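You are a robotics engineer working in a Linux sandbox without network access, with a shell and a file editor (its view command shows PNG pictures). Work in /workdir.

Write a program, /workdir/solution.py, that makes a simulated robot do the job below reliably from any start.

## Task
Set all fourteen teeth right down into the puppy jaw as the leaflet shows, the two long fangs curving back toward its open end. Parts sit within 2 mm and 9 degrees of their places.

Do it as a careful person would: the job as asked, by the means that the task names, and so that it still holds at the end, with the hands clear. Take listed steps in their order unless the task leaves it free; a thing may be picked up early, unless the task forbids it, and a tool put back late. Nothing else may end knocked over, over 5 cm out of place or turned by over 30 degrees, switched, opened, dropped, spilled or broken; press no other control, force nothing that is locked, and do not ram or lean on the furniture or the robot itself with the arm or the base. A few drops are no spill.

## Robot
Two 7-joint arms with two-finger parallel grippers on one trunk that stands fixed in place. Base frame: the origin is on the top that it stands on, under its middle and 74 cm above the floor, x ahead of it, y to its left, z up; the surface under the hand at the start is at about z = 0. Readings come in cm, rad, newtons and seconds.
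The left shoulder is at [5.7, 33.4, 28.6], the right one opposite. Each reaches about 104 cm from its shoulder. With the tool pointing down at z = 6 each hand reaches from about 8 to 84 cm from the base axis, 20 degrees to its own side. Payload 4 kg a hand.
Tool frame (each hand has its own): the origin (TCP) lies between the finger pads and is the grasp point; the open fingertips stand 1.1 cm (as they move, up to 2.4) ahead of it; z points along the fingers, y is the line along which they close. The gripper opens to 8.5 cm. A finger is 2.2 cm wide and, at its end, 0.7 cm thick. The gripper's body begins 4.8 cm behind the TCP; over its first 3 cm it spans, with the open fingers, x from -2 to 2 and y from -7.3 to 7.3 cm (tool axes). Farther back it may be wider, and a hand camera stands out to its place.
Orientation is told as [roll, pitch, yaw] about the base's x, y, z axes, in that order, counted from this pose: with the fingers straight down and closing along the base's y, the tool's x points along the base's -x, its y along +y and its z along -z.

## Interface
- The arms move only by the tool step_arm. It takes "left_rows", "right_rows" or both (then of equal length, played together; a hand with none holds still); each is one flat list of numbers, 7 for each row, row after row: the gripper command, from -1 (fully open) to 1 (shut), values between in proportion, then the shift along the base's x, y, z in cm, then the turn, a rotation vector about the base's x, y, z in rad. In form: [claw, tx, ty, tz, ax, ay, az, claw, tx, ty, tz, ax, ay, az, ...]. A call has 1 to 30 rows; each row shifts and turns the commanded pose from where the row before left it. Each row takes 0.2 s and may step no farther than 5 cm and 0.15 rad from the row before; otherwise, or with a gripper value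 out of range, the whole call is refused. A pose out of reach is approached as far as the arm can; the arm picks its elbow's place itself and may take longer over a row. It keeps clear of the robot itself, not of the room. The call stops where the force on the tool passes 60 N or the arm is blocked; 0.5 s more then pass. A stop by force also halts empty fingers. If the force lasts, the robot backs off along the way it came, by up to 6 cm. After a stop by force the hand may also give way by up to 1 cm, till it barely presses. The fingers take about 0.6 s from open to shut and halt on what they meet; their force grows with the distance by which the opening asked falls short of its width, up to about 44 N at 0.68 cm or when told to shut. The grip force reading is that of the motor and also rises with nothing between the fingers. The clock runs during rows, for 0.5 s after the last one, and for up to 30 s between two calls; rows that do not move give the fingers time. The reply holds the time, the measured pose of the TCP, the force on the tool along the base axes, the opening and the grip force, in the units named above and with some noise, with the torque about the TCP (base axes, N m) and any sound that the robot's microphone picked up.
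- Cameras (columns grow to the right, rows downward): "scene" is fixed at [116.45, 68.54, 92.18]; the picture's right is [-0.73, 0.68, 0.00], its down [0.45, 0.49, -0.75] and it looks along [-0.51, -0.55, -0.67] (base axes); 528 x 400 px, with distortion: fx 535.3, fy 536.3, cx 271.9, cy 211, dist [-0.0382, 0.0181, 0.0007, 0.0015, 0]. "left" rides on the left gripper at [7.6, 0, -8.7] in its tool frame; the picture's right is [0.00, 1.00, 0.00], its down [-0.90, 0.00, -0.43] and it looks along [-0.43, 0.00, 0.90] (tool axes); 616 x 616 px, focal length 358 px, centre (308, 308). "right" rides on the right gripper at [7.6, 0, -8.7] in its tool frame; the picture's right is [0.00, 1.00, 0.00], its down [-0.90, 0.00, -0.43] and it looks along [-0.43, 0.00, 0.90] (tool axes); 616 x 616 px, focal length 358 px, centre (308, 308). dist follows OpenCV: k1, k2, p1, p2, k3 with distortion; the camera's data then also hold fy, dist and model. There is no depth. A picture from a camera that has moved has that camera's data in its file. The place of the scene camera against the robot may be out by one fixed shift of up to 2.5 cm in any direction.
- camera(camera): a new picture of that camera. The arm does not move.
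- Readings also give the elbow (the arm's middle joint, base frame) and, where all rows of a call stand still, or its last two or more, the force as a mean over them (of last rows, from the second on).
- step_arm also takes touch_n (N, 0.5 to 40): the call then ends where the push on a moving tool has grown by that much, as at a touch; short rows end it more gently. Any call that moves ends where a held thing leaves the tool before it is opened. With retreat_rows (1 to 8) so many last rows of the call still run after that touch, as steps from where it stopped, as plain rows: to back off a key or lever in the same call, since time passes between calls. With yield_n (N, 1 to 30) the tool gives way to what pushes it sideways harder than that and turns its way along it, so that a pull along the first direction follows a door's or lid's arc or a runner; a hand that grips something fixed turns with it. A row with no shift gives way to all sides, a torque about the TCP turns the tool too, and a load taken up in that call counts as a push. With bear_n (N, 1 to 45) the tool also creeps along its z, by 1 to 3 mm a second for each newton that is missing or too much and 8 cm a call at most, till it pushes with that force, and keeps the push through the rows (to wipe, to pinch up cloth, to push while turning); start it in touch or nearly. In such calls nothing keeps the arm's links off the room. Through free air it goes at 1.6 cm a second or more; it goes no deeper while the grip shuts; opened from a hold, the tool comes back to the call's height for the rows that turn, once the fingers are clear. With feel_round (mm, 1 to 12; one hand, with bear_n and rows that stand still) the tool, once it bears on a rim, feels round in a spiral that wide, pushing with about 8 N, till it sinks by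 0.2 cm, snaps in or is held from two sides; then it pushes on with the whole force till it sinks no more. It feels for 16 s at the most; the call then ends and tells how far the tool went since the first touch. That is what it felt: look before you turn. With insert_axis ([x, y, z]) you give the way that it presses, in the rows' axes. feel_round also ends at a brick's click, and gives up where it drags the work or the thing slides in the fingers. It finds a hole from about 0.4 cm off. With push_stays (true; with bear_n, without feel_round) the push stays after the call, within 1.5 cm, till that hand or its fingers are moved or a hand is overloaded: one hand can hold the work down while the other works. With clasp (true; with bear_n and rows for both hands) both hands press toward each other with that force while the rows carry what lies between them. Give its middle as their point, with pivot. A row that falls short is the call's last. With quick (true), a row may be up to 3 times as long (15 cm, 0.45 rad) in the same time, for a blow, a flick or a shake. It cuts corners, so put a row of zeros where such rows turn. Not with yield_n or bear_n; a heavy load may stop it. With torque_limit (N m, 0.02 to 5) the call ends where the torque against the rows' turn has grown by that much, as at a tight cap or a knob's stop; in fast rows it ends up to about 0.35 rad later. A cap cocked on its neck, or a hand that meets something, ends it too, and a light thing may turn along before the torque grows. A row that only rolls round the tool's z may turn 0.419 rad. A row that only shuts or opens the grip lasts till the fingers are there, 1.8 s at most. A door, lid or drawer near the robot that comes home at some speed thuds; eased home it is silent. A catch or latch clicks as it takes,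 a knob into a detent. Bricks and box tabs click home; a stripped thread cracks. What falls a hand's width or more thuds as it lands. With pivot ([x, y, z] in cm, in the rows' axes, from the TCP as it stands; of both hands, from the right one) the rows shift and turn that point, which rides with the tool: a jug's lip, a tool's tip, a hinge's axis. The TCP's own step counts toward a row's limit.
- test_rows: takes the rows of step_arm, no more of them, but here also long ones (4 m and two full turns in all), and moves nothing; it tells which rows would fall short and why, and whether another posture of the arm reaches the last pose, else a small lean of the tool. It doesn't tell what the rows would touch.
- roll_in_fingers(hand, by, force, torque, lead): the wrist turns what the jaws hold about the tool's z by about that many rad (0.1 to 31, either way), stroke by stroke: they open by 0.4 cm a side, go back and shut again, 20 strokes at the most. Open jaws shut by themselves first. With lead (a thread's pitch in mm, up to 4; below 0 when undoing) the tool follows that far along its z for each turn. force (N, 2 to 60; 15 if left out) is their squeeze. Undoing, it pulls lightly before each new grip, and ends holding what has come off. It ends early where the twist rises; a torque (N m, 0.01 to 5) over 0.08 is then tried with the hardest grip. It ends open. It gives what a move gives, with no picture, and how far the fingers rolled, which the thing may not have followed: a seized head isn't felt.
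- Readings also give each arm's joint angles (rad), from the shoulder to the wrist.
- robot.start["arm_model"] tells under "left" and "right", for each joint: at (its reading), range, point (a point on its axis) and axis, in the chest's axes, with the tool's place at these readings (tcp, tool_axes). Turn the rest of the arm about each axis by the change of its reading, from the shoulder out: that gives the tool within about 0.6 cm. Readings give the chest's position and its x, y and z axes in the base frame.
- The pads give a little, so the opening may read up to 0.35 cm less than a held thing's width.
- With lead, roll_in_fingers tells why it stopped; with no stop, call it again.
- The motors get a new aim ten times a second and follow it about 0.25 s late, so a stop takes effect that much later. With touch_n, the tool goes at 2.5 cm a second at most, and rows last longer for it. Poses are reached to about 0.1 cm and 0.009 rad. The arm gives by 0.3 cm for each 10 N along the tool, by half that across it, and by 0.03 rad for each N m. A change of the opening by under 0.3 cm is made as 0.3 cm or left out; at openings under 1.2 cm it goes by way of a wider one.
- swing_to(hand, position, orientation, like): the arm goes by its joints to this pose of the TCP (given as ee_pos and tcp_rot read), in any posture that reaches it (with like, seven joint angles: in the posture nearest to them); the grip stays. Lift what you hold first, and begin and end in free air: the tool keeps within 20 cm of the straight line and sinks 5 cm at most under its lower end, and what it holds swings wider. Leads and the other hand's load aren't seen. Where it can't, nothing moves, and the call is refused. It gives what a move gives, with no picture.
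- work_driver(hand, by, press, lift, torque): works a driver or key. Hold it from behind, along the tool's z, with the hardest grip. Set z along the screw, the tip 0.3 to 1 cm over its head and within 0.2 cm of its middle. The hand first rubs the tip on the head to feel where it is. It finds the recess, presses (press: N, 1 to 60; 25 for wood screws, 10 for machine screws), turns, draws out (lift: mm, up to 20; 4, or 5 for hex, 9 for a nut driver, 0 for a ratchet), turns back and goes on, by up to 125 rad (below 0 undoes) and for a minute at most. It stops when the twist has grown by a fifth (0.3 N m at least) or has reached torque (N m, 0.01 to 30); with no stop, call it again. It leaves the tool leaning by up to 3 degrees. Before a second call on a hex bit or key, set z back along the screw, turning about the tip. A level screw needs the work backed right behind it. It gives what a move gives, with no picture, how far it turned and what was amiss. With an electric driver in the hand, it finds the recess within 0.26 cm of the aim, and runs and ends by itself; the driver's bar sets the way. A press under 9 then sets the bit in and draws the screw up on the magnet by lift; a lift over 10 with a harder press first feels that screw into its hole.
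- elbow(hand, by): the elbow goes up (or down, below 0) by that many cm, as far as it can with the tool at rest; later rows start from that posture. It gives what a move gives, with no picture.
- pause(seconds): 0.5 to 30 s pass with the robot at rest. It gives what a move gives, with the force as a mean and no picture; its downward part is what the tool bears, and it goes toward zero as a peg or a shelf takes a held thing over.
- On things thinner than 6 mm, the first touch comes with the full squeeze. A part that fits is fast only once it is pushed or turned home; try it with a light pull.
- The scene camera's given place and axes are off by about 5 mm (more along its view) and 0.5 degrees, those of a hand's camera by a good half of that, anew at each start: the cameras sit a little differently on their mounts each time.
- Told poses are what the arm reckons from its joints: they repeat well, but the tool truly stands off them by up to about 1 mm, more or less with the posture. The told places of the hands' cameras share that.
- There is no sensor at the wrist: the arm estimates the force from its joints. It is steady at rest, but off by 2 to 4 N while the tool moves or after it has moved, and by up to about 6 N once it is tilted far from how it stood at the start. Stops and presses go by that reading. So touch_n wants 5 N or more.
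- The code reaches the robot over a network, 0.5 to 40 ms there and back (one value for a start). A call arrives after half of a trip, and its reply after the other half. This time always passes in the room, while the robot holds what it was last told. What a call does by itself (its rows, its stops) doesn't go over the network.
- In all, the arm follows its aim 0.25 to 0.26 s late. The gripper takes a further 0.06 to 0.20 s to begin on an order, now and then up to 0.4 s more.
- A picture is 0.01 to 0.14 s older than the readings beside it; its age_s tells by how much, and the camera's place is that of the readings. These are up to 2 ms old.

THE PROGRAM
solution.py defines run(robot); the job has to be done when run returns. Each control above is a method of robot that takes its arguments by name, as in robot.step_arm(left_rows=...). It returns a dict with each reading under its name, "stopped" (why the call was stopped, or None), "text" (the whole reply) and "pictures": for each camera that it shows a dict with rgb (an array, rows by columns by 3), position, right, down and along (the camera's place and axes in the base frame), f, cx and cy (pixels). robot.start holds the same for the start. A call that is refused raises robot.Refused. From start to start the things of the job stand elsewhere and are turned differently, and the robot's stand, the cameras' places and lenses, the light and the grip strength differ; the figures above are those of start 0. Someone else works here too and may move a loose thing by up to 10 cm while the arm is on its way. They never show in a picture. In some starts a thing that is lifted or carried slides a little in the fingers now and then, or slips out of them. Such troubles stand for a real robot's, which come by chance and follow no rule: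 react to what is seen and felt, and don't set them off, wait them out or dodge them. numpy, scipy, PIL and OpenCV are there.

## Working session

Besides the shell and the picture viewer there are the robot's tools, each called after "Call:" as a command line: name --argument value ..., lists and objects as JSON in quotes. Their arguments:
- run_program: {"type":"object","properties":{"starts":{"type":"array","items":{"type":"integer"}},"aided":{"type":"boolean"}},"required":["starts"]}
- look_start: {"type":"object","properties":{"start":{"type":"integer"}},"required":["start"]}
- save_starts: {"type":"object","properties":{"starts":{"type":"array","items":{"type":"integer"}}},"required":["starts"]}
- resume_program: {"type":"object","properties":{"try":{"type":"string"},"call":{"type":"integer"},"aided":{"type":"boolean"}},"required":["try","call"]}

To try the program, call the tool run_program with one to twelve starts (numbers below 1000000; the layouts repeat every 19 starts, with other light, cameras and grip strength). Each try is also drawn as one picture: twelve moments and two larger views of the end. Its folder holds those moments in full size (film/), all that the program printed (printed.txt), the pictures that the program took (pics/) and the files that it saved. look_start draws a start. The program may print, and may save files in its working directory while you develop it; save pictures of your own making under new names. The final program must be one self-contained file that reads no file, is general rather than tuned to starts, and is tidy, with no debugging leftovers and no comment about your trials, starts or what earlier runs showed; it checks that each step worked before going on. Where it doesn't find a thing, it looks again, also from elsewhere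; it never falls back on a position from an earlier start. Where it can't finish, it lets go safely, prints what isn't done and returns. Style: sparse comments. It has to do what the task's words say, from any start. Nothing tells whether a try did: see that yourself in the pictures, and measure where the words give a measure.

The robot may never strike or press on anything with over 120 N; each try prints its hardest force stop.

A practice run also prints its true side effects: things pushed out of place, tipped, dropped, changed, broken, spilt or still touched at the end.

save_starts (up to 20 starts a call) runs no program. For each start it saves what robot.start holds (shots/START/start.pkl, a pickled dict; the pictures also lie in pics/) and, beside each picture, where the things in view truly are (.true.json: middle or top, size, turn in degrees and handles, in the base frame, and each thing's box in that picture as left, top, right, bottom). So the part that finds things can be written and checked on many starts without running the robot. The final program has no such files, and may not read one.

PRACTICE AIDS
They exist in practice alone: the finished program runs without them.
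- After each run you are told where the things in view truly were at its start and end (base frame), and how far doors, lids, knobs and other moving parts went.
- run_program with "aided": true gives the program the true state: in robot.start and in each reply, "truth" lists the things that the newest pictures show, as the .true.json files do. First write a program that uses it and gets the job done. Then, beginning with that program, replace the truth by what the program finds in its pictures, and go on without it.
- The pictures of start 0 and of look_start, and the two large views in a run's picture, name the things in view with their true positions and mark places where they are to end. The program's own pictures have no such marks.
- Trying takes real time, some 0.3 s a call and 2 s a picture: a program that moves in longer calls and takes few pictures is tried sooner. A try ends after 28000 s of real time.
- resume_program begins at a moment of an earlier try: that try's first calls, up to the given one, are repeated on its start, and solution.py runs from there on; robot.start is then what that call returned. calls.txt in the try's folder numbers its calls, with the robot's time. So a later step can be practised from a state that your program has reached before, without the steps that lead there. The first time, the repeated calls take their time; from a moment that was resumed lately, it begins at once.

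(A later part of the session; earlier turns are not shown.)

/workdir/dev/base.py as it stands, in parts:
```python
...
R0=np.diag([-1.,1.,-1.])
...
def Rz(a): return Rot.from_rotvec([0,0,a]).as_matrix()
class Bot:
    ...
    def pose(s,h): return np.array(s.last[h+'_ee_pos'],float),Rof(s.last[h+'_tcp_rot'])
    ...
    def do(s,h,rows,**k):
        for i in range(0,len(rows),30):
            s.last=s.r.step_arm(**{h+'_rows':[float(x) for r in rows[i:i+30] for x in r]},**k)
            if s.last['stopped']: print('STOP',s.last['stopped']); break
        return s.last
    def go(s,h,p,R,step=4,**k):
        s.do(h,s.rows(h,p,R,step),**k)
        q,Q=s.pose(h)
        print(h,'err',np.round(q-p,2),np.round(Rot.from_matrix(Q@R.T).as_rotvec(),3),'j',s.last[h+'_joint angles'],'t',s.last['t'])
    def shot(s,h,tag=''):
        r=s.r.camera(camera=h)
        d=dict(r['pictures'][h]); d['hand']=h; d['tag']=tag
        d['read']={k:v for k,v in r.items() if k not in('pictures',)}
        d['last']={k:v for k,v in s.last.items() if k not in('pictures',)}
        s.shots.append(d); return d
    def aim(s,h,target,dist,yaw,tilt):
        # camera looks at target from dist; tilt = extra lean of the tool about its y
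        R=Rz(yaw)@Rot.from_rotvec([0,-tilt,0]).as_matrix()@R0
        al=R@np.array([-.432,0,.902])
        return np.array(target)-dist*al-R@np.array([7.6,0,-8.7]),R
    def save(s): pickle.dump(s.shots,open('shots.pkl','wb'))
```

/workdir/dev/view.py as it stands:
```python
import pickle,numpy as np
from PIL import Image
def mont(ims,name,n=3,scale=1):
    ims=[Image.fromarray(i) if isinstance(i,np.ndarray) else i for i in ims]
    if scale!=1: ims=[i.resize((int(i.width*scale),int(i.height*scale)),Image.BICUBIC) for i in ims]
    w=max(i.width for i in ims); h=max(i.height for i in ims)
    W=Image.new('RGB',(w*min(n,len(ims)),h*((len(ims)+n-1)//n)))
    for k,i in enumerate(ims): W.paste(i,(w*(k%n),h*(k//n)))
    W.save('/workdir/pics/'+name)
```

View /workdir/pics/m1.png

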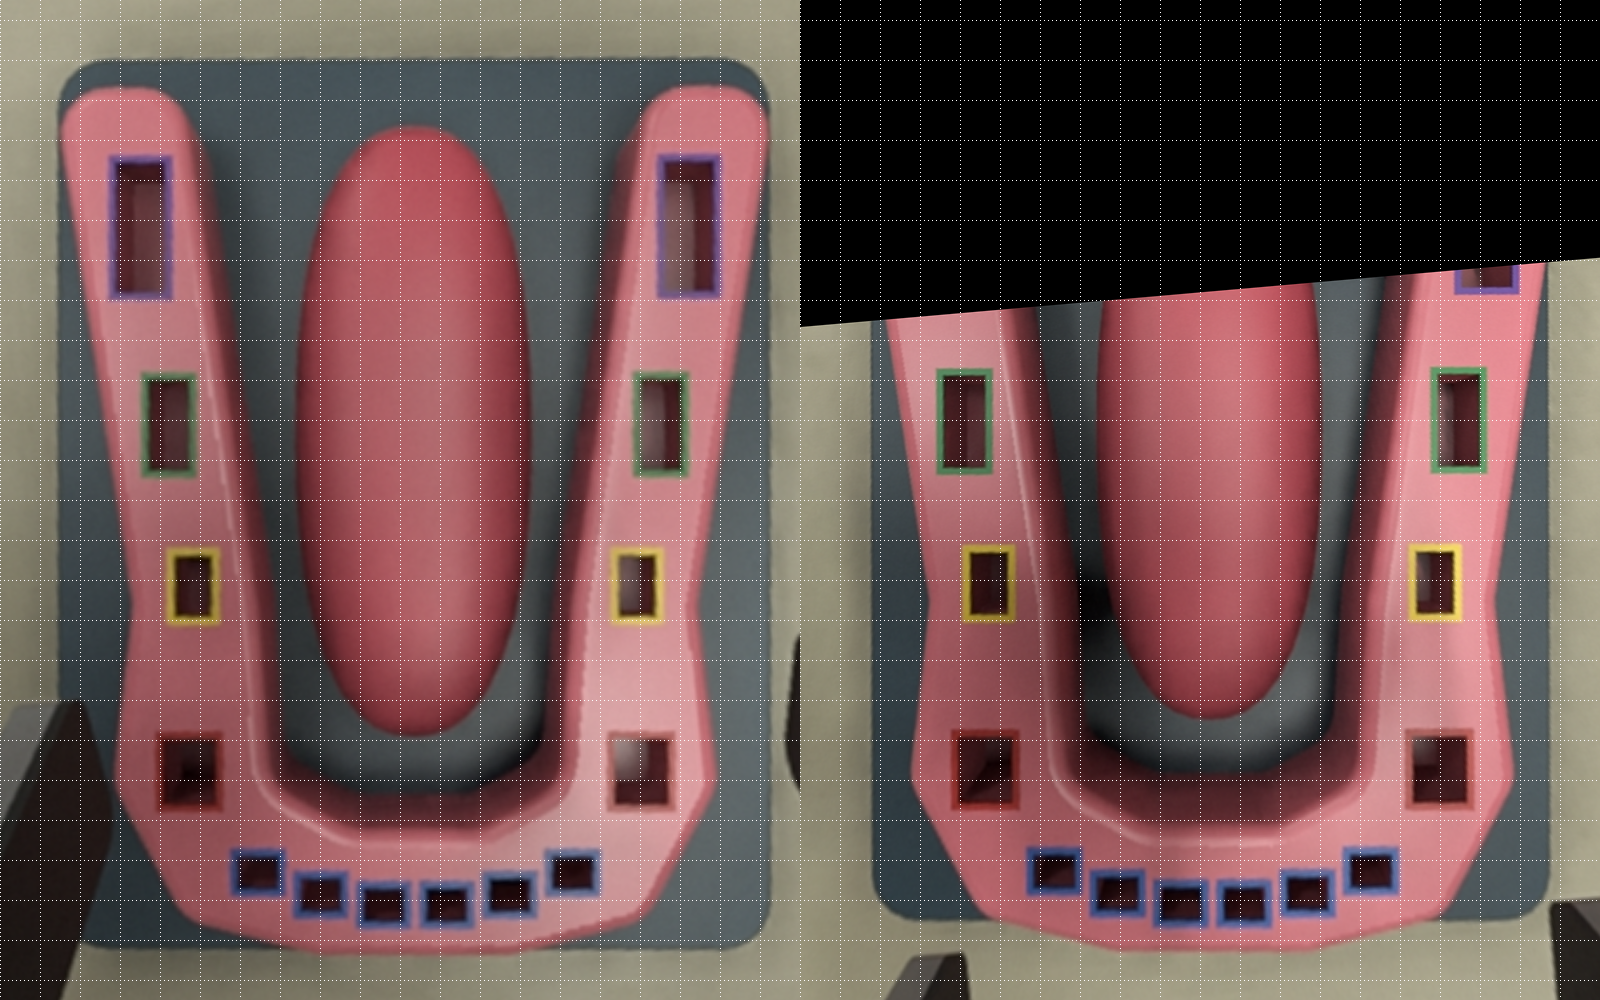

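```bash
cd /workdir; cat > dev/r2.py <<'EOF'
import sys; sys.path.insert(0,'dev')
from view import *
import cv2
from scipy.special import erf
from scipy.optimize import least_squares
from scipy.spatial.transform import Rotation as Rot
np.set_printoptions(precision=3,suppress=True,linewidth=150)
S=pickle.load(open('runs/002_start0/shots.pkl','rb'))[:12]
M=np.array([[6.85,6.82,.8,1.8],[6.15,1.88,.7,1.3],[5.55,-2.15,.65,.95],[5.65,-6.8,.82,.97],[3.93,-9.3,.67,.57],[2.37,-9.87,.67,.57],[.79,-10.12,.67,.57]])
def cam(s,c,e=np.zeros(6)):
    R=np.stack([s['right'],s['down'],s['along']],1); R=Rot.from_matrix(R).as_matrix()
    return s['position']+R@c[:3]+e[:3], Rot.from_rotvec(e[3:]).as_matrix()@R@Rot.from_rotvec(c[3:6]).as_matrix(), s['f']*(1+c[6])
def proj(C,P):
    q=(P-C[0])@C[1]; return 307.5+C[2]*q[...,:2]/q[...,2:]
def back(C,uv,z):
    d=np.concatenate([(uv-307.5)/C[2],np.ones(uv.shape[:-1]+(1,))],-1)@C[1].T
    return C[0]+d*((z-C[0][2])/d[...,2:])
def j2w(J,xy):
    c,s=np.cos(J[2]),np.sin(J[2])
    return np.stack([J[0]+c*xy[...,0]-s*xy[...,1],J[1]+s*xy[...,0]+c*xy[...,1],J[3]+0*xy[...,0]],-1)
def w2j(J,P):
    c,s=np.cos(J[2]),np.sin(J[2]); d=P[...,:2]-J[:2]
    return np.stack([c*d[...,0]+s*d[...,1],-s*d[...,0]+c*d[...,1]],-1)
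def measure(s,C,J,M,W,rng):
    im=s['rgb'].astype(np.float32); out=[]
    t=np.arange(-W-.15-rng,.15+rng,.015)
    for k,m in enumerate(M):
      for sg in(-1,1):
        c=np.array([sg*m[0],m[1]])
        for ax in(0,1):
          for sd in(-1,1):
            al=np.linspace(-1,1,15)*(m[3-ax]-W-.1)
            xy=np.zeros((len(t),15,2)); xy[...,ax]=c[ax]+sd*(m[2+ax]+t[:,None]); xy[...,1-ax]=c[1-ax]+al
            P=j2w(J,xy); uv=proj(C,P).astype(np.float32)
            if uv.min()<2 or uv.max()>613: continue
            if ((uv[...,1]>365)&(abs(uv[...,0]-308)>115)).any(): continue
            pr=cv2.remap(im,uv[...,0],uv[...,1],cv2.INTER_LINEAR).mean(1)
            px=np.linalg.norm(uv[-1,7]-uv[0,7])/(t[-1]-t[0]); sig=1.0/px
            best=[]
            ds=np.arange(-rng,rng+1e-6,.005)
            for d in ds:
                a=.5+.5*erf((t-d+W)/sig/1.414); b=.5+.5*erf((t-d)/sig/1.414)
                w=np.exp(-((t-d+W/2)/(W/2+.13))**8)
                A=np.stack([1-a,a-b,b],1)
                x=np.linalg.lstsq(A*w[:,None],pr*w[:,None],rcond=None)[0]
                mu=(pr*w[:,None]**2).sum(0)/(w**2).sum()
                best.append((((A@x-pr)*w[:,None])**2).sum()/((((pr-mu)*w[:,None])**2).sum()+1))
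            i=int(np.argmin(best))
            if best[i]>.06 or i in(0,len(ds)-1): continue
            p=c.copy(); p[ax]+=sd*(m[2+ax]+ds[i]-W/2)
            out.append((k,sg,ax,sd,*proj(C,j2w(J,p)),px,best[i]))
    return np.array(out)
J=np.array([48.8,6.3,np.radians(85),4.4]); c=np.zeros(7); E=np.zeros((12,6)); W=.15
c[:3]=[.3,0,0]
for it in range(4):
    O=[measure(s,cam(s,c,e),J,M,W,.2 if it<2 else .08) for s,e in zip(S,E)]
    def un(x): return x[:4],x[4:11],x[11:39].reshape(7,4),x[39:].reshape(12,6)
    def res(x,det=False):
        J,c,M_,E=un(x); r=[]
        for s,e,o in zip(S,E,O):
            xy=w2j(J,back(cam(s,c,e),o[:,4:6],J[3])); k=o[:,0].astype(int); ax=o[:,2].astype(int)
            cen=np.where(ax==0,o[:,1]*M_[k,0],M_[k,1])
            r.append((xy[np.arange(len(o)),ax]-cen-o[:,3]*(M_[k,2+ax]-W/2))*o[:,6]/.2)
        if det: return r
        return np.concatenate(r+[(E/[.02,.02,.02,.0004,.0004,.0004]).ravel(),c/[.3,.3,.3,.005,.005,.005,.003],[(M_[0,1]-6.8)/.01]])
    x=least_squares(res,np.r_[J,c,M.ravel(),E.ravel()],loss='soft_l1',x_scale='jac').x
    J,c,M,E=un(x)
    print(it,[len(o) for o in O],np.array([np.sqrt(np.mean(r**2))*.2 for r in res(x,True)]))
print(J,np.degrees(J[2]),c);print(M);print(E*[1,1,1,100,100,100])
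pickle.dump((J,c,M),open('dev/cal0.pkl','wb'))
EOF
time python3 dev/r2.py
```

```text
0 [49, 46, 44, 47, 32, 29, 34, 45, 41, 43, 48, 46] [0.951 1.62  1.524 1.501 1.489 1.655 1.156 1.631 2.235 1.294 1.117 1.422]
1 [52, 51, 45, 48, 32, 36, 31, 50, 42, 44, 52, 44] [1.158 1.224 1.368 1.891 1.458 1.59  1.363 1.721 1.934 1.455 1.381 1.278]
2 [42, 47, 40, 43, 22, 29, 23, 35, 34, 38, 44, 42] [0.474 0.36  0.496 0.443 0.576 0.537 0.433 0.574 0.693 0.744 0.35  0.571]
3 [44, 47, 41, 44, 25, 31, 23, 38, 37, 37, 46, 42] [0.47  0.388 0.451 0.469 0.592 0.508 0.438 0.597 0.608 0.688 0.409 0.595]
[49.006  6.283  1.479  4.356] 84.71466003138441 [ 0.314 -0.163 -0.063 -0.007 -0.001  0.007  0.03 ]
[[ 6.72   6.8    0.829  1.797]
 [ 6.038  2.078  0.76   1.446]
 [ 5.388 -1.946  0.651  0.832]
 [ 5.56  -6.562  0.861  0.973]
 [ 3.852 -9.044  0.67   0.57 ]
 [ 2.296 -9.589  0.581  0.572]
 [ 0.786 -9.746  0.592  0.65 ]]
[[ 0.082 -0.019 -0.003 -0.03   0.006 -0.013]
 [-0.    -0.015 -0.009 -0.031 -0.016  0.007]
 [-0.011 -0.009  0.043 -0.011  0.136  0.012]
 [-0.009 -0.007 -0.13  -0.017 -0.013 -0.017]
 [-0.059  0.05   0.138  0.037 -0.52  -0.023]
 [-0.011  0.01   0.099  0.019  0.016 -0.002]
 [ 0.063  0.102  0.001  0.021 -0.001  0.48 ]
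 [-0.022 -0.011 -0.026 -0.018  0.041  0.005]
 [ 0.006  0.022  0.01   0.013  0.003  0.116]
 [ 0.028  0.153  0.034  0.049 -0.011 -0.006]
 [ 0.077 -0.04  -0.072 -0.024 -0.036 -0.041]
 [-0.042 -0.017 -0.047 -0.017 -0.005 -0.001]]
real	0m13.716s
user	0m19.155s
sys	0m0.143s
```

```bash
cd /workdir; cat > dev/r3.py <<'EOF'
exec(open('dev/r2.py').read().split('J=np.array([48.8')[0])
def centres(s,C,J,M,W,rng):
    im=s['rgb'].astype(np.float32); out=[]; k0=50
    for k,m in enumerate(M):
      for sg in(-1,1):
        c=np.array([sg*m[0],m[1]]); n=int(rng*k0)
        hx,hy=int(m[2]*k0)+6,int(m[3]*k0)+6
        X,Y=np.meshgrid(np.arange(-hx-n,hx+n+1)/k0,np.arange(-hy-n,hy+n+1)/k0)
        uv=proj(C,j2w(J,c+np.stack([X,Y],-1))).astype(np.float32)
        if uv.min()<2 or uv.max()>613: continue
        if ((uv[...,1]>365)&(abs(uv[...,0]-308)>115)).any(): continue
        p=cv2.GaussianBlur(cv2.remap(im,uv[...,0],uv[...,1],cv2.INTER_CUBIC),(0,0),1)
        gy,gx=[np.sqrt(np.linalg.norm(g,axis=2)) for g in np.gradient(p,axis=(0,1))]
        X,Y=np.meshgrid(np.arange(-hx,hx+1)/k0,np.arange(-hy,hy+1)/k0)
        g=lambda d:np.exp(-(d/.03)**2/2)
        tx=sum(g(abs(X)-m[2]+w)*(abs(Y)<m[3]-w) for w in(0,W)); ty=sum(g(abs(Y)-m[3]+w)*(abs(X)<m[2]-w) for w in(0,W))
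        sc=cv2.matchTemplate(gx.astype('f4'),tx.astype('f4'),cv2.TM_CCORR)+cv2.matchTemplate(gy.astype('f4'),ty.astype('f4'),cv2.TM_CCORR)
        i,j=np.unravel_index(sc.argmax(),sc.shape)
        if min(i,j)==0 or max(i,j)==2*n: continue
        f=lambda a,b,c:.5*(a-c)/(a-2*b+c)
        d=np.array([j+f(*sc[i,j-1:j+2])-n,i+f(*sc[i-1:i+2,j])-n])/k0
        out.append((k,sg,*proj(C,j2w(J,c+d))))
    return np.array(out)
J=np.array([48.8,6.3,np.radians(85),4.4]); c=np.zeros(8); E=np.zeros((12,6)); W=.15
for it in range(3):
    O=[centres(s,cam(s,c,e),J,M,W,.6 if it<1 else .2) for s,e in zip(S,E)]
    def un(x): return x[:4],x[4:12],np.c_[x[12:26].reshape(7,2),M[:,2:]],x[26:].reshape(12,6)
    def res(x,det=False):
        J,c,M_,E=un(x); r=[]
        for s,e,o in zip(S,E,O):
            k=o[:,0].astype(int)
            r.append((proj(cam(s,c,e),j2w(J,np.c_[o[:,1]*M_[k,0],M_[k,1]]))-o[:,2:4]).ravel()/.2)
        if det: return r
        return np.concatenate(r+[(E/[.02,.02,.02,.0004,.0004,.0004]).ravel(),c/[.3,.3,.3,.005,.005,.005,.003,1],[(M_[0,1]-6.8)/.01]])
    x=least_squares(res,np.r_[J,c,M[:,:2].ravel(),E.ravel()],loss='soft_l1',x_scale='jac').x
    J,c,M,E=un(x)
    print(it,[len(o) for o in O],np.array([np.sqrt(np.mean(r**2))*.2 for r in res(x,True)]))
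print(J,np.degrees(J[2]),c);print(M);print(E*[1,1,1,100,100,100])
pickle.dump((J,c,M,E),open('dev/cal0.pkl','wb'))
# mean profiles
import itertools
for k,m in enumerate(M):
    acc=[]
    X,Y=np.meshgrid(np.arange(-120,121)/100,np.arange(-210,211)/100)
    for s,e in zip(S,E):
        C=cam(s,c,e)
        for sg in(-1,1):
            uv=proj(C,j2w(J,np.array([sg*m[0],m[1]])+np.stack([X,Y],-1))).astype('f4')
            if uv.min()<2 or uv.max()>613 or ((uv[...,1]>365)&(abs(uv[...,0]-308)>115)).any(): continue
            if np.linalg.norm(uv[0,0]-uv[0,-1])/2.4<17: continue
            acc.append(cv2.remap(s['rgb'].astype('f4'),uv[...,0],uv[...,1],cv2.INTER_CUBIC))
    a=np.mean(acc,0); a=(a+a[::-1]+a[:,::-1]+a[::-1,::-1])/4
    out=[]
    for pr in (a[190:231,120:].mean(0),a[210:,100:141].mean(1)):
        g=np.linalg.norm(np.gradient(pr,axis=0),axis=1)
        pk=[i for i in range(1,len(g)-1) if g[i]>g[i-1] and g[i]>=g[i+1] and g[i]>1.5]
        out.append([round((i+.5*(g[i-1]-g[i+1])/(g[i-1]-2*g[i]+g[i+1]))/100,3) for i in pk])
    print(k,len(acc),[[float(v) for v in o] for o in out])
EOF
time python3 dev/r3.py
```

```text
0 [14, 13, 11, 12, 9, 8, 10, 11, 11, 14, 13, 8] [0.049 0.038 0.068 0.038 0.059 0.05  0.043 0.057 0.047 0.057 0.075 0.079]
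1 [14, 14, 11, 12, 10, 9, 12, 13, 11, 14, 14, 9] [0.049 0.033 0.06  0.039 0.067 0.073 0.042 0.057 0.049 0.06  0.063 0.07 ]
2 [14, 14, 11, 12, 10, 9, 12, 13, 11, 14, 14, 9] [0.049 0.033 0.06  0.039 0.067 0.073 0.041 0.057 0.048 0.061 0.063 0.07 ]
[48.761  6.345  1.482  4.387] 84.92304073187252 [-0.214 -0.055  0.222  0.002 -0.003  0.003  0.    -0.   ]
[[ 6.799  6.8    0.8    1.8  ]
 [ 6.099  1.903  0.7    1.3  ]
 [ 5.5   -2.097  0.65   0.95 ]
 [ 5.6   -6.695  0.82   0.97 ]
 [ 3.9   -9.196  0.67   0.57 ]
 [ 2.34  -9.745  0.67   0.57 ]
 [ 0.78  -9.995  0.67   0.57 ]]
[[-0.003  0.006 -0.018  0.004  0.015  0.001]
 [ 0.001 -0.014  0.011 -0.013 -0.001  0.001]
 [ 0.004 -0.006  0.03  -0.014 -0.     0.032]
 [-0.011  0.008  0.002  0.002  0.008  0.004]
 [ 0.002  0.008 -0.018  0.002  0.004  0.009]
 [-0.003 -0.021 -0.017 -0.023 -0.001 -0.003]
 [ 0.021  0.013 -0.001  0.002 -0.016  0.006]
 [-0.022  0.004 -0.008 -0.004  0.027 -0.028]
 [ 0.019 -0.001 -0.001  0.002 -0.004 -0.002]
 [-0.027  0.     0.003 -0.008  0.024  0.008]
 [ 0.009  0.     0.016 -0.005  0.006  0.   ]
 [ 0.003 -0.002  0.005 -0.009 -0.002 -0.013]]
0 6 [[0.625, 0.7990000247955322], [1.621000051498413, 1.7979999780654907]]
1 10 [[0.5210000276565552, 0.6930000185966492], [1.1390000581741333, 1.3140000104904175]]
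2 9 [[0.46000000834465027, 0.6579999923706055], [0.7599999904632568, 0.9580000042915344]]
3 11 [[0.671999990940094, 0.8519999980926514], [0.8220000267028809, 1.003000020980835]]
4 9 [[0.5109999775886536, 0.6899999976158142, 0.8629999756813049], [0.41499999165534973, 0.5989999771118164, 1.4019999504089355]]
5 11 [[0.5170000195503235, 0.6940000057220459, 0.8700000047683716, 1.0460000038146973], [0.4169999957084656, 0.593999981880188, 1.253999948501587, 1.5579999685287476, 1.590000033378601, 1.8619999885559082]]
6 11 [[0.5080000162124634, 0.6890000104904175, 0.8709999918937683, 1.0449999570846558], [0.4129999876022339, 0.5910000205039978, 1.0119999647140503, 1.7730000019073486]]
real	0m5.322s
user	0m8.065s
sys	0m0.128s
```

```bash
cd /workdir; cat > dev/ex2.py <<'EOF'
def run(robot):
    b=Bot(robot)
    cl=lambda w:1-2*w/8.5
    T=[t for t in robot.start['truth'] if 'tooth' in t['name'] and t['centre'][1]>10] if isinstance(robot.start['truth'],list) else None
    seen=set(); TT=[]
    for t in sorted(T,key=lambda t:abs(t['centre'][0]-48)):
        if t['name'] not in seen: seen.add(t['name']); TT.append(t)
    # calibrate right camera on the jaw
    b.go('left',[45,35,25],R0)
    J=np.array([48.8,6.3,4.4])
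    for yaw,tilt,dist in [(0,0,26),(0,-.44,20),(-1.2,0,22),(-2.4,0,22),(-1.2,-.4,20)]:
        p,R=b.aim('right',J,dist,yaw,tilt); b.go('right',p,R); b.shot('right','jaw')
    spot=np.array([62,-2,16.])
    p,R=b.aim('right',spot,15.5,0,-.44); b.go('right',p+[0,0,5],R); b.go('right',p,R)
    h='left'
    print(robot.test_rows(left_rows=[0,5,0,0,0,0,0, 0,60,0,0,0,0,0]))
    print(robot.test_rows(left_rows=[0,5,0,0,0,0,-1.0]))
    print(robot.test_rows(left_rows=[0,5,0,0,0,0,1.0]))
    for t in TT:
        c=np.array(t['centre']); yaw=np.radians(t['yaw']-90); R=Rz(yaw)@R0
        if 'canine' in t['name']: c[0]+=.25
        if 'incisor' in t['name']: R=Rz(np.pi/2)@R
        b.claw[h]=cl(3.2)
        b.go(h,[c[0],c[1],12],R); b.shot(h,'above '+t['name'])
        g=np.array([c[0],c[1],2.8+2.4])
        b.go(h,g,R,step=2); b.go(h,g,R); b.shot(h,'around '+t['name'])
        b.claw[h]=1; b.do(h,[[1,0,0,0,0,0,0]]*3)
        print(t['name'],b.last['left_gripper_width'],b.last['left_grip_force'],b.last['left_wrist_force'],b.pose(h)[0])
        g=b.pose(h)[0]
        b.do(h,[[1,0,0,.3,0,0,0]]*3); print(b.last['left_wrist_force'])
        b.go(h,[c[0],c[1],12],R,step=2); b.shot(h,'held '+t['name'])
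        b.go(h,[55,25,20],R0)
        Rh=Rot.from_rotvec([-np.pi/2,0,0]).as_matrix()@R0
        b.go(h,spot+[0,12,0],Rh)
        for roll in (0,.5,1.0,1.57):
            Rr=Rh@Rz(-roll)
            b.go(h,spot+[0,3,0],Rr); b.do(h,[[1,0,0,0,0,0,0]]*2); b.shot('right','side '+t['name'])
        b.shot(h,'held2 '+t['name'])
        b.go(h,spot+[0,14,2],Rh); b.go(h,[55,25,20],R0)
        b.go(h,[g[0],g[1],12],R); b.go(h,g+[0,0,2],R);b.go(h,g+[0,0,2],R)
        b.go(h,g,R,step=.3,touch_n=10)
        print('back',b.pose(h)[0]-g,b.last['left_wrist_force'])
        b.claw[h]=cl(3.2); b.do(h,[[b.claw[h],0,0,0,0,0,0]]*3)
        b.go(h,[g[0],g[1],12],R); b.shot(h,'after '+t['name'])
    b.save()
EOF
cat dev/base.py dev/ex2.py > solution.py; sed -i "s/        print(h,'err'/        if np.linalg.norm(q-p)>.3: print(h,'err'/" solution.py dev/base.py
```

```text
(no output)
```

Call:
run_program --starts '[0]' --aided true

```text
start 0: the program ran to its end; ended at 200 s after 181 calls; force stops 0; side effects: none; picture: runs/003_start0/film.png
truly, at the start (base frame, cm): puppy jaw middle [48.8, 6.3, 2.2], turned 85.0 degrees; incisor tooth middle [46.1, -24.8, 2.6], turned 92.0 degrees; incisor tooth middle [38.1, -13.1, 2.6], turned 92.0 degrees; incisor tooth middle [53.3, -18.5, 2.6], turned 92.0 degrees; canine tooth middle [38.2, -19.1, 4.1], turned 92.0 degrees; small cheek tooth middle [53.6, -24.5, 2.6], turned 92.0 degrees; medium cheek tooth middle [45.6, -12.8, 2.8], turned 92.0 degrees; large cheek tooth middle [45.8, -18.8, 2.9], turned 92.0 degrees; incisor tooth middle [56.7, 25.3, 2.6], turned 93.0 degrees; incisor tooth middle [48.8, 30.8, 2.6], turned 93.0 degrees; incisor tooth middle [41.0, 36.4, 2.6], turned 93.0 degrees; canine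 tooth middle [55.8, 37.3, 4.1], turned 93.0 degrees; small cheek tooth middle [41.7, 24.4, 2.6], turned 93.0 degrees; medium cheek tooth middle [56.3, 31.3, 2.8], turned 93.0 degrees; large cheek tooth middle [48.4, 36.8, 2.9], turned 93.0 degrees; puppy jaw parts tray middle [45.8, -18.8, 0.8], turned 92.0 degrees
truly, at the end (base frame, cm): puppy jaw middle [48.8, 6.3, 2.2], turned 85.0 degrees; incisor tooth middle [46.1, -24.8, 2.6], turned 92.0 degrees; incisor tooth middle [38.1, -13.1, 2.6], turned 92.0 degrees; incisor tooth middle [53.3, -18.5, 2.6], turned 92.0 degrees; canine tooth middle [38.2, -19.1, 4.1], turned 92.0 degrees; small cheek tooth middle [53.6, -24.5, 2.6], turned 92.0 degrees; medium cheek tooth middle [45.6, -12.8, 2.8], turned 92.0 degrees; large cheek tooth middle [45.8, -18.8, 2.9], turned 92.0 degrees; incisor tooth middle [56.7, 25.3, 2.6], turned 93.0 degrees; incisor tooth middle [48.8, 30.8, 2.6], turned 93.0 degrees; incisor tooth middle [41.0, 36.4, 2.6], turned 93.0 degrees; canine tooth middle [55.8, 37.2, 4.1], turned 94.0 degrees; small cheek tooth middle [41.8, 24.3, 2.6], turned 93.0 degrees; medium cheek tooth middle [56.2, 31.2, 2.8], turned 93.0 degrees; large cheek tooth middle [48.4, 36.8, 2.9], turned 93.0 degrees; puppy jaw parts tray middle [48.8, 30.8, 0.8], turned 93.0 degrees
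': 'incisor tooth', 'centre': [38.1, -13.1, 2.6], 'size': [1.4, 1.2, 3.8], 'yaw': 92.0, 'tilt': 0, 'foot_top_z': [0.7, 4.5]}, {'name': 'incisor tooth', 'centre': [53.3, -18.5, 2.6], 'size': [1.4, 1.2, 3.8], 'yaw': 92.0, 'tilt': 0, 'foot_top_z': [0.7, 4.5]}, {'name': 'canine tooth', 'centre': [38.2, -19.1, 4.1], 'size': [1.8, 2.5, 6.8], 'yaw': 92.0, 'tilt': 0, 'foot_top_z': [0.7, 7.5]}, {'name': 'small cheek tooth', 'centre': [53.6, -24.5, 2.6], 'size': [1.4, 2.1, 3.7], 'yaw': 92.0, 'tilt': 0, 'foot_top_z': [0.7, 4.4]}, {'name': 'medium cheek tooth', 'centre': [45.6, -12.8, 2.8], 'size': [1.5, 2.9, 4.1], 'yaw': 92.0, 'tilt': 0, 'foot_top_z': [0.7, 4.8]}, {'name': 'large cheek tooth', 'centre': [45.8, -18.8, 2.9], 'size': [1.7, 3.9, 4.4], 'yaw': 92.0, 'tilt': 0, 'foot_top_z': [0.7, 5.1]}, {'name': 'incisor tooth', 'centre': [56.7, 25.3, 2.6], 'size': [1.4, 1.2, 3.8], 'yaw': 93.0, 'tilt': 0, 'foot_top_z': [0.7, 4.5]}, {'name': 'incisor tooth', 'centre': [48.8, 30.8, 2.6], 'size': [1.4, 1.2, 3.8], 'yaw': 93.0, 'tilt': 0, 'foot_top_z': [0.7, 4.5]}, {'name': 'incisor tooth', 'centre': [41.0, 36.4, 2.6], 'size': [1.4, 1.2, 3.8], 'yaw': 93.0, 'tilt': 0, 'foot_top_z': [0.7, 4.5]}, {'name': 'canine tooth', 'centre': [55.8, 37.3, 4.1], 'size': [1.8, 2.5, 6.8], 'yaw': 93.0, 'tilt': 0, 'foot_top_z': [0.7, 7.5]}, {'name': 'small cheek tooth', 'centre': [41.7, 24.4, 2.6], 'size': [1.4, 2.1, 3.7], 'yaw': 93.0, 'tilt': 0, 'foot_top_z': [0.7, 4.4]}, {'name': 'medium cheek tooth', 'centre': [56.3, 31.3, 2.8], 'size': [1.5, 2.9, 4.1], 'yaw': 93.0, 'tilt': 0, 'foot_top_z': [0.7, 4.8]}, {'name': 'large cheek tooth', 'centre': [48.4, 36.8, 2.9], 'size': [1.7, 3.9, 4.4], 'yaw': 93.0, 'tilt': 0, 'foot_top_z': [0.7, 5.1]}, {'name': 'puppy jaw parts tray', 'centre': [48.8, 30.8, 0.8], 'size': [20.0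, 24.0, 1.6], 'yaw': 93.0, 'tilt': 0, 'foot_top_z': [0.0, 1.6]}], 'pictures': {}}
large cheek tooth 1.68 43.9 [1.4, -0.4, -0.3] [48.4 36.8  5.3]
[1.8, -0.1, -1.2]
back [-0.02 -0.03 -0.01] [1.7, -0.1, 1.1]
incisor tooth 1.19 43.9 [1.0, -2.0, -0.6] [48.86 30.8   5.18]
[2.2, -0.9, -0.6]
back [-0.01 -0.03  0.01] [-0.6, -1.9, 0.7]
small cheek tooth 1.36 44.1 [2.4, -0.9, 0.6] [41.71 24.42  5.28]
[2.0, -0.8, 0.6]
back [ 0.05 -0.02  0.  ] [1.7, -1.0, -0.3]
canine tooth 1.85 44.0 [1.9, -0.5, -0.2] [56.07 37.29  5.2 ]
[1.5, -0.5, 0.5]
back [ 0.01 -0.05 -0.01] [-0.4, -0.8, 1.0]
medium cheek tooth 1.47 43.7 [0.3, -1.6, 0.8] [56.28 31.33  5.22]
[0.4, 0.5, -1.3]
back [-0.1  -0.05  0.03] [2.0, 0.6, 1.7]
```

```bash
cd /workdir; cut -c1-700 runs/003_start0/printed.txt | sed "s/'truth'.*//" | head -8; python3 -c "
import sys; sys.path.insert(0,'dev')
from view import *
S=pickle.load(open('runs/003_start0/shots.pkl','rb'))
print([(i,s['tag'][:9]) for i,s in enumerate(S)])
ims=[]
for k in range(5):
    b=5+9*k
    ims+=[S[b+1]['rgb'][290:450,228:388],S[b+2]['rgb'][290:450,228:388]]+[S[b+j]['rgb'][228:388,228:388] for j in (3,4,6)]
mont(ims,'m1.png',5,2)
"
```

```text
right err [-5.78  2.14 -4.51] [-0.008 -0.022 -0.447] j [0.374, 1.251, -0.632, 0.131, 0.251, 2.028, 2.121] t 16.1
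right err [-5.8   2.15  0.44] [-0.01  -0.022 -0.446] j [0.374, 1.251, -0.632, 0.131, 0.251, 2.028, 2.121] t 16.8
{'stopped': None, 'text': 'left hand would fall short: row 2 (row 2: joint 7 at its end (1 is at the shoulder); short by 36.1 cm and 0.0 rad; no clear posture reaches the last pose from here)', 'left hand would fall short': 'row 2 (row 2: joint 7 at its end (1 is at the shoulder); short by 36.1 cm and 0.0 rad; no clear posture reaches the last pose from here)', 
{'stopped': None, 'text': 'every row is in reach', 'every row is in reach': '', 
{'stopped': None, 'text': 'every row is in reach', 'every row is in reach': '', 
large cheek tooth 1.68 43.9 [1.4, -0.4, -0.3] [48.4 36.8  5.3]
[1.8, -0.1, -1.2]
back [-0.02 -0.03 -0.01] [1.7, -0.1, 1.1]
[(0, 'jaw'), (1, 'jaw'), (2, 'jaw'), (3, 'jaw'), (4, 'jaw'), (5, 'above lar'), (6, 'around la'), (7, 'held larg'), (8, 'side larg'), (9, 'side larg'), (10, 'side larg'), (11, 'side larg'), (12, 'held2 lar'), (13, 'after lar'), (14, 'above inc'), (15, 'around in'), (16, 'held inci'), (17, 'side inci'), (18, 'side inci'), (19, 'side inci'), (20, 'side inci'), (21, 'held2 inc'), (22, 'after inc'), (23, 'above sma'), (24, 'around sm'), (25, 'held smal'), (26, 'side smal'), (27, 'side smal'), (28, 'side smal'), (29, 'side smal'), (30, 'held2 sma'), (31, 'after sma'), (32, 'above can'), (33, 'around ca'), (34, 'held cani'), (35, 'side cani'), (36, 'side cani'), (37, 'side cani'), (38, 'side cani'), (39, 'held2 can'), (40, 'after can'), (41, 'above med'), (42, 'around me'), (43, 'held medi'), (44, 'side medi'), (45, 'side medi'), (46, 'side medi'), (47, 'side medi'), (48, 'held2 med'), (49, 'after med')]
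```

View /workdir/pics/m1.png

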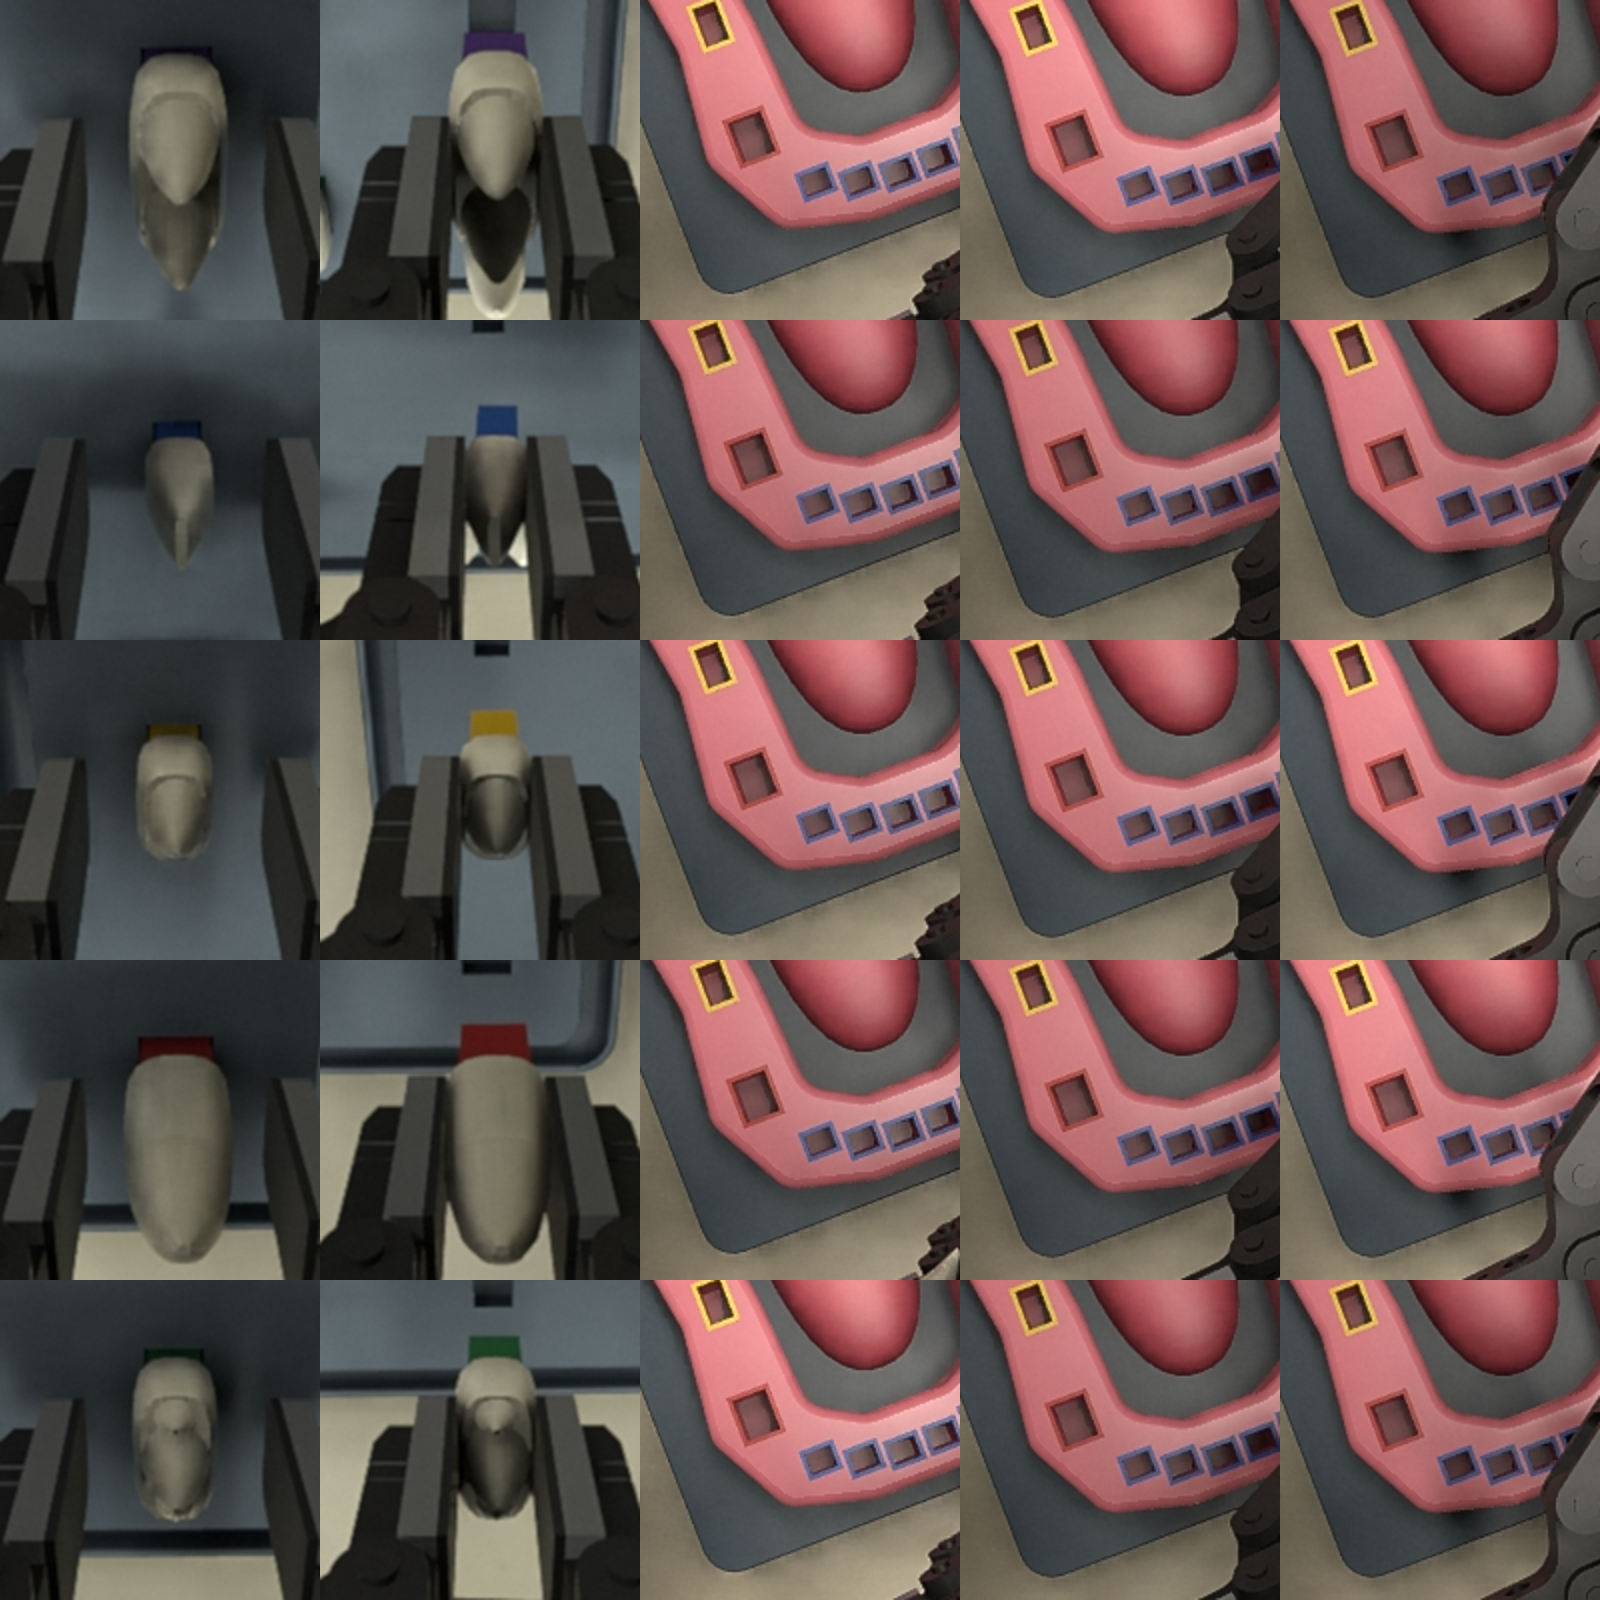

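```bash
cd /workdir; python3 - <<'EOF'
s=open('dev/ex2.py').read()
s=s.replace("spot=np.array([62,-2,16.])","spot=np.array([60,-2,17.])").replace("b.aim('right',spot,15.5,0,-.44)","b.aim('right',spot,15,0,0)")
s='\n'.join(l for l in s.split('\n') if 'test_rows' not in l and "'above '" not in l or 'b.go' in l and 'test_rows' not in l)
s=s.replace("for roll in (0,.5,1.0,1.57)","for roll in (-.44,0,.4,.8,1.13,1.57,2.0)").replace("; b.shot(h,'above '+t['name'])","").replace("; b.shot(h,'around '+t['name'])","").replace("; b.shot(h,'after '+t['name'])","")
s=s.replace("b.go('left',[45,35,25],R0)","""J=np.array([48.8,6.3,4.4])
    b.go('right',[43,-30,32],R0)
    for yaw,tilt,dist in [(0,0,26),(0,-.44,20),(1.2,0,22),(2.4,0,22),(1.2,-.4,20)]:
        p,R=b.aim('left',J,dist,yaw,tilt); b.go('left',p,R); b.shot('left','jaw')
    b.go('left',[45,35,25],R0)""")
open('dev/ex2.py','w').write(s)
EOF
cat dev/base.py dev/ex2.py > solution.py
```

```text
(no output)
```

Call:
run_program --starts '[0]' --aided true

```text
start 0: the program ran to its end; ended at 254 s after 219 calls; force stops 0; side effects: none; picture: runs/004_start0/film.png
truly, at the start (base frame, cm): puppy jaw middle [48.8, 6.3, 2.2], turned 85.0 degrees; incisor tooth middle [46.1, -24.8, 2.6], turned 92.0 degrees; incisor tooth middle [38.1, -13.1, 2.6], turned 92.0 degrees; incisor tooth middle [53.3, -18.5, 2.6], turned 92.0 degrees; canine tooth middle [38.2, -19.1, 4.1], turned 92.0 degrees; small cheek tooth middle [53.6, -24.5, 2.6], turned 92.0 degrees; medium cheek tooth middle [45.6, -12.8, 2.8], turned 92.0 degrees; large cheek tooth middle [45.8, -18.8, 2.9], turned 92.0 degrees; incisor tooth middle [56.7, 25.3, 2.6], turned 93.0 degrees; incisor tooth middle [48.8, 30.8, 2.6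], turned 93.0 degrees; incisor tooth middle [41.0, 36.4, 2.6], turned 93.0 degrees; canine tooth middle [55.8, 37.3, 4.1], turned 93.0 degrees; small cheek tooth middle [41.7, 24.4, 2.6], turned 93.0 degrees; medium cheek tooth middle [56.3, 31.3, 2.8], turned 93.0 degrees; large cheek tooth middle [48.4, 36.8, 2.9], turned 93.0 degrees; puppy jaw parts tray middle [45.8, -18.8, 0.8], turned 92.0 degrees
truly, at the end (base frame, cm): puppy jaw middle [48.8, 6.3, 2.2], turned 85.0 degrees; incisor tooth middle [46.1, -24.8, 2.6], turned 92.0 degrees; incisor tooth middle [38.1, -13.1, 2.6], turned 92.0 degrees; incisor tooth middle [53.3, -18.5, 2.6], turned 92.0 degrees; canine tooth middle [38.2, -19.1, 4.1], turned 92.0 degrees; small cheek tooth middle [53.6, -24.5, 2.6], turned 92.0 degrees; medium cheek tooth middle [45.6, -12.8, 2.8], turned 92.0 degrees; large cheek tooth middle [45.8, -18.8, 2.9], turned 92.0 degrees; incisor tooth middle [56.6, 25.2, 2.6], turned 93.0 degrees; incisor tooth middle [48.7, 30.8, 2.6], turned 93.0 degrees; incisor tooth middle [40.9, 36.3, 2.6], turned 93.0 degrees; canine tooth middle [55.7, 37.2, 4.1], turned 93.0 degrees; medium cheek tooth middle [56.2, 31.2, 2.8], turned 93.0 degrees; large cheek tooth middle [48.2, 36.7, 3.3], turned 93.0 degrees; puppy jaw parts tray middle [48.8, 30.8, 0.8], turned 93.0 degrees; puppy jaw parts tray middle [45.8, -18.8, 0.8], turned 92.0 degrees
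large cheek tooth 1.68 43.5 [0.9, -1.9, 0.1] [48.48 36.78  5.19]
[2.5, -0.3, 0.1]
STOP stopped in row 4 (left hand): the arm was blocked; the commanded pose is now the measured one
left err [-0.08  2.44 -0.02] [ 0.009  0.108 -0.004] j [-0.52, 2.135, -2.063, 1.436, 0.915, 0.963, 3.063] t 46.7
STOP stopped in row 7 (left hand): the force on the tool changed by as much as was asked; the commanded pose now lies on the row's line, as far along as the tool got
left err [0.01 0.01 0.77] [0.002 0.    0.002] j [-0.824, 1.216, -1.422, 1.878, 1.271, 1.333, 2.096] t 73.1
back [0.01 0.01 0.77] [0.9, -1.5, 0.5]
incisor tooth 1.19 43.4 [2.0, -0.1, -0.5] [48.87 30.82  5.22]
[3.1, 0.8, 0.3]
STOP stopped in row 4 (left hand): the arm was blocked (upper arm on something outside); the commanded pose is now the measured one
left err [0.1  2.44 0.14] [ 0.017  0.098 -0.002] j [-0.513, 2.135, -2.082, 1.435, 0.939, 0.976, 3.051] t 92.6
back [-0.05 -0.03  0.03] [2.4, -0.2, 1.2]
small cheek tooth 1.36 43.8 [2.2, -0.4, 1.0] [41.74 24.4   5.21]
[1.3, -1.0, 0.1]
STOP stopped in row 4 (left hand): the arm was blocked (upper arm on something outside); the commanded pose is now the measured one
left err [-0.01  2.55  0.03] [0.011 0.117 0.002] j [-0.524, 2.135, -2.063, 1.443, 0.925, 0.958, 3.042] t 138.1
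back [-0.07  0.06 -0.01] [0.8, 0.0, 1.4]
canine tooth 1.85 44.4 [0.9, -0.1, -1.0] [55.98 37.31  5.16]
[1.8, 0.4, -0.9]
STOP stopped in row 4 (left hand): the arm was blocked; the commanded pose is now the measured one
left err [-0.1   2.42  0.03] [ 0.007  0.108 -0.007] j [-0.518, 2.135, -2.065, 1.431, 0.911, 0.969, 3.067] t 183.2
back [ 0.07  0.   -0.01] [3.4, -0.1, 1.4]
medium cheek tooth 1.47 44.1 [2.3, 1.4, 2.2] [56.28 31.25  5.21]
[2.4, 1.1, 0.4]
STOP stopped in row 4 (left hand): the arm was blocked; the commanded pose is now the measured one
left err [ 0.05  2.36 -0.09] [ 0.011  0.108 -0.003] j [-0.515, 2.135, -2.068, 1.431, 0.923, 0.967, 3.058] t 226.0
back [-0.02 -0.01  0.19] [-0.1, -0.5, 2.7]
```

```bash
cd /workdir; python3 -c "
import sys; sys.path.insert(0,'dev')
from view import *
S=pickle.load(open('runs/004_start0/shots.pkl','rb'))
ims=[s['rgb'][248:368,258:398] for s in S if s['tag'].startswith('side')]
mont(ims,'m1.png',7,2)
"
```

```text
(no output)
```

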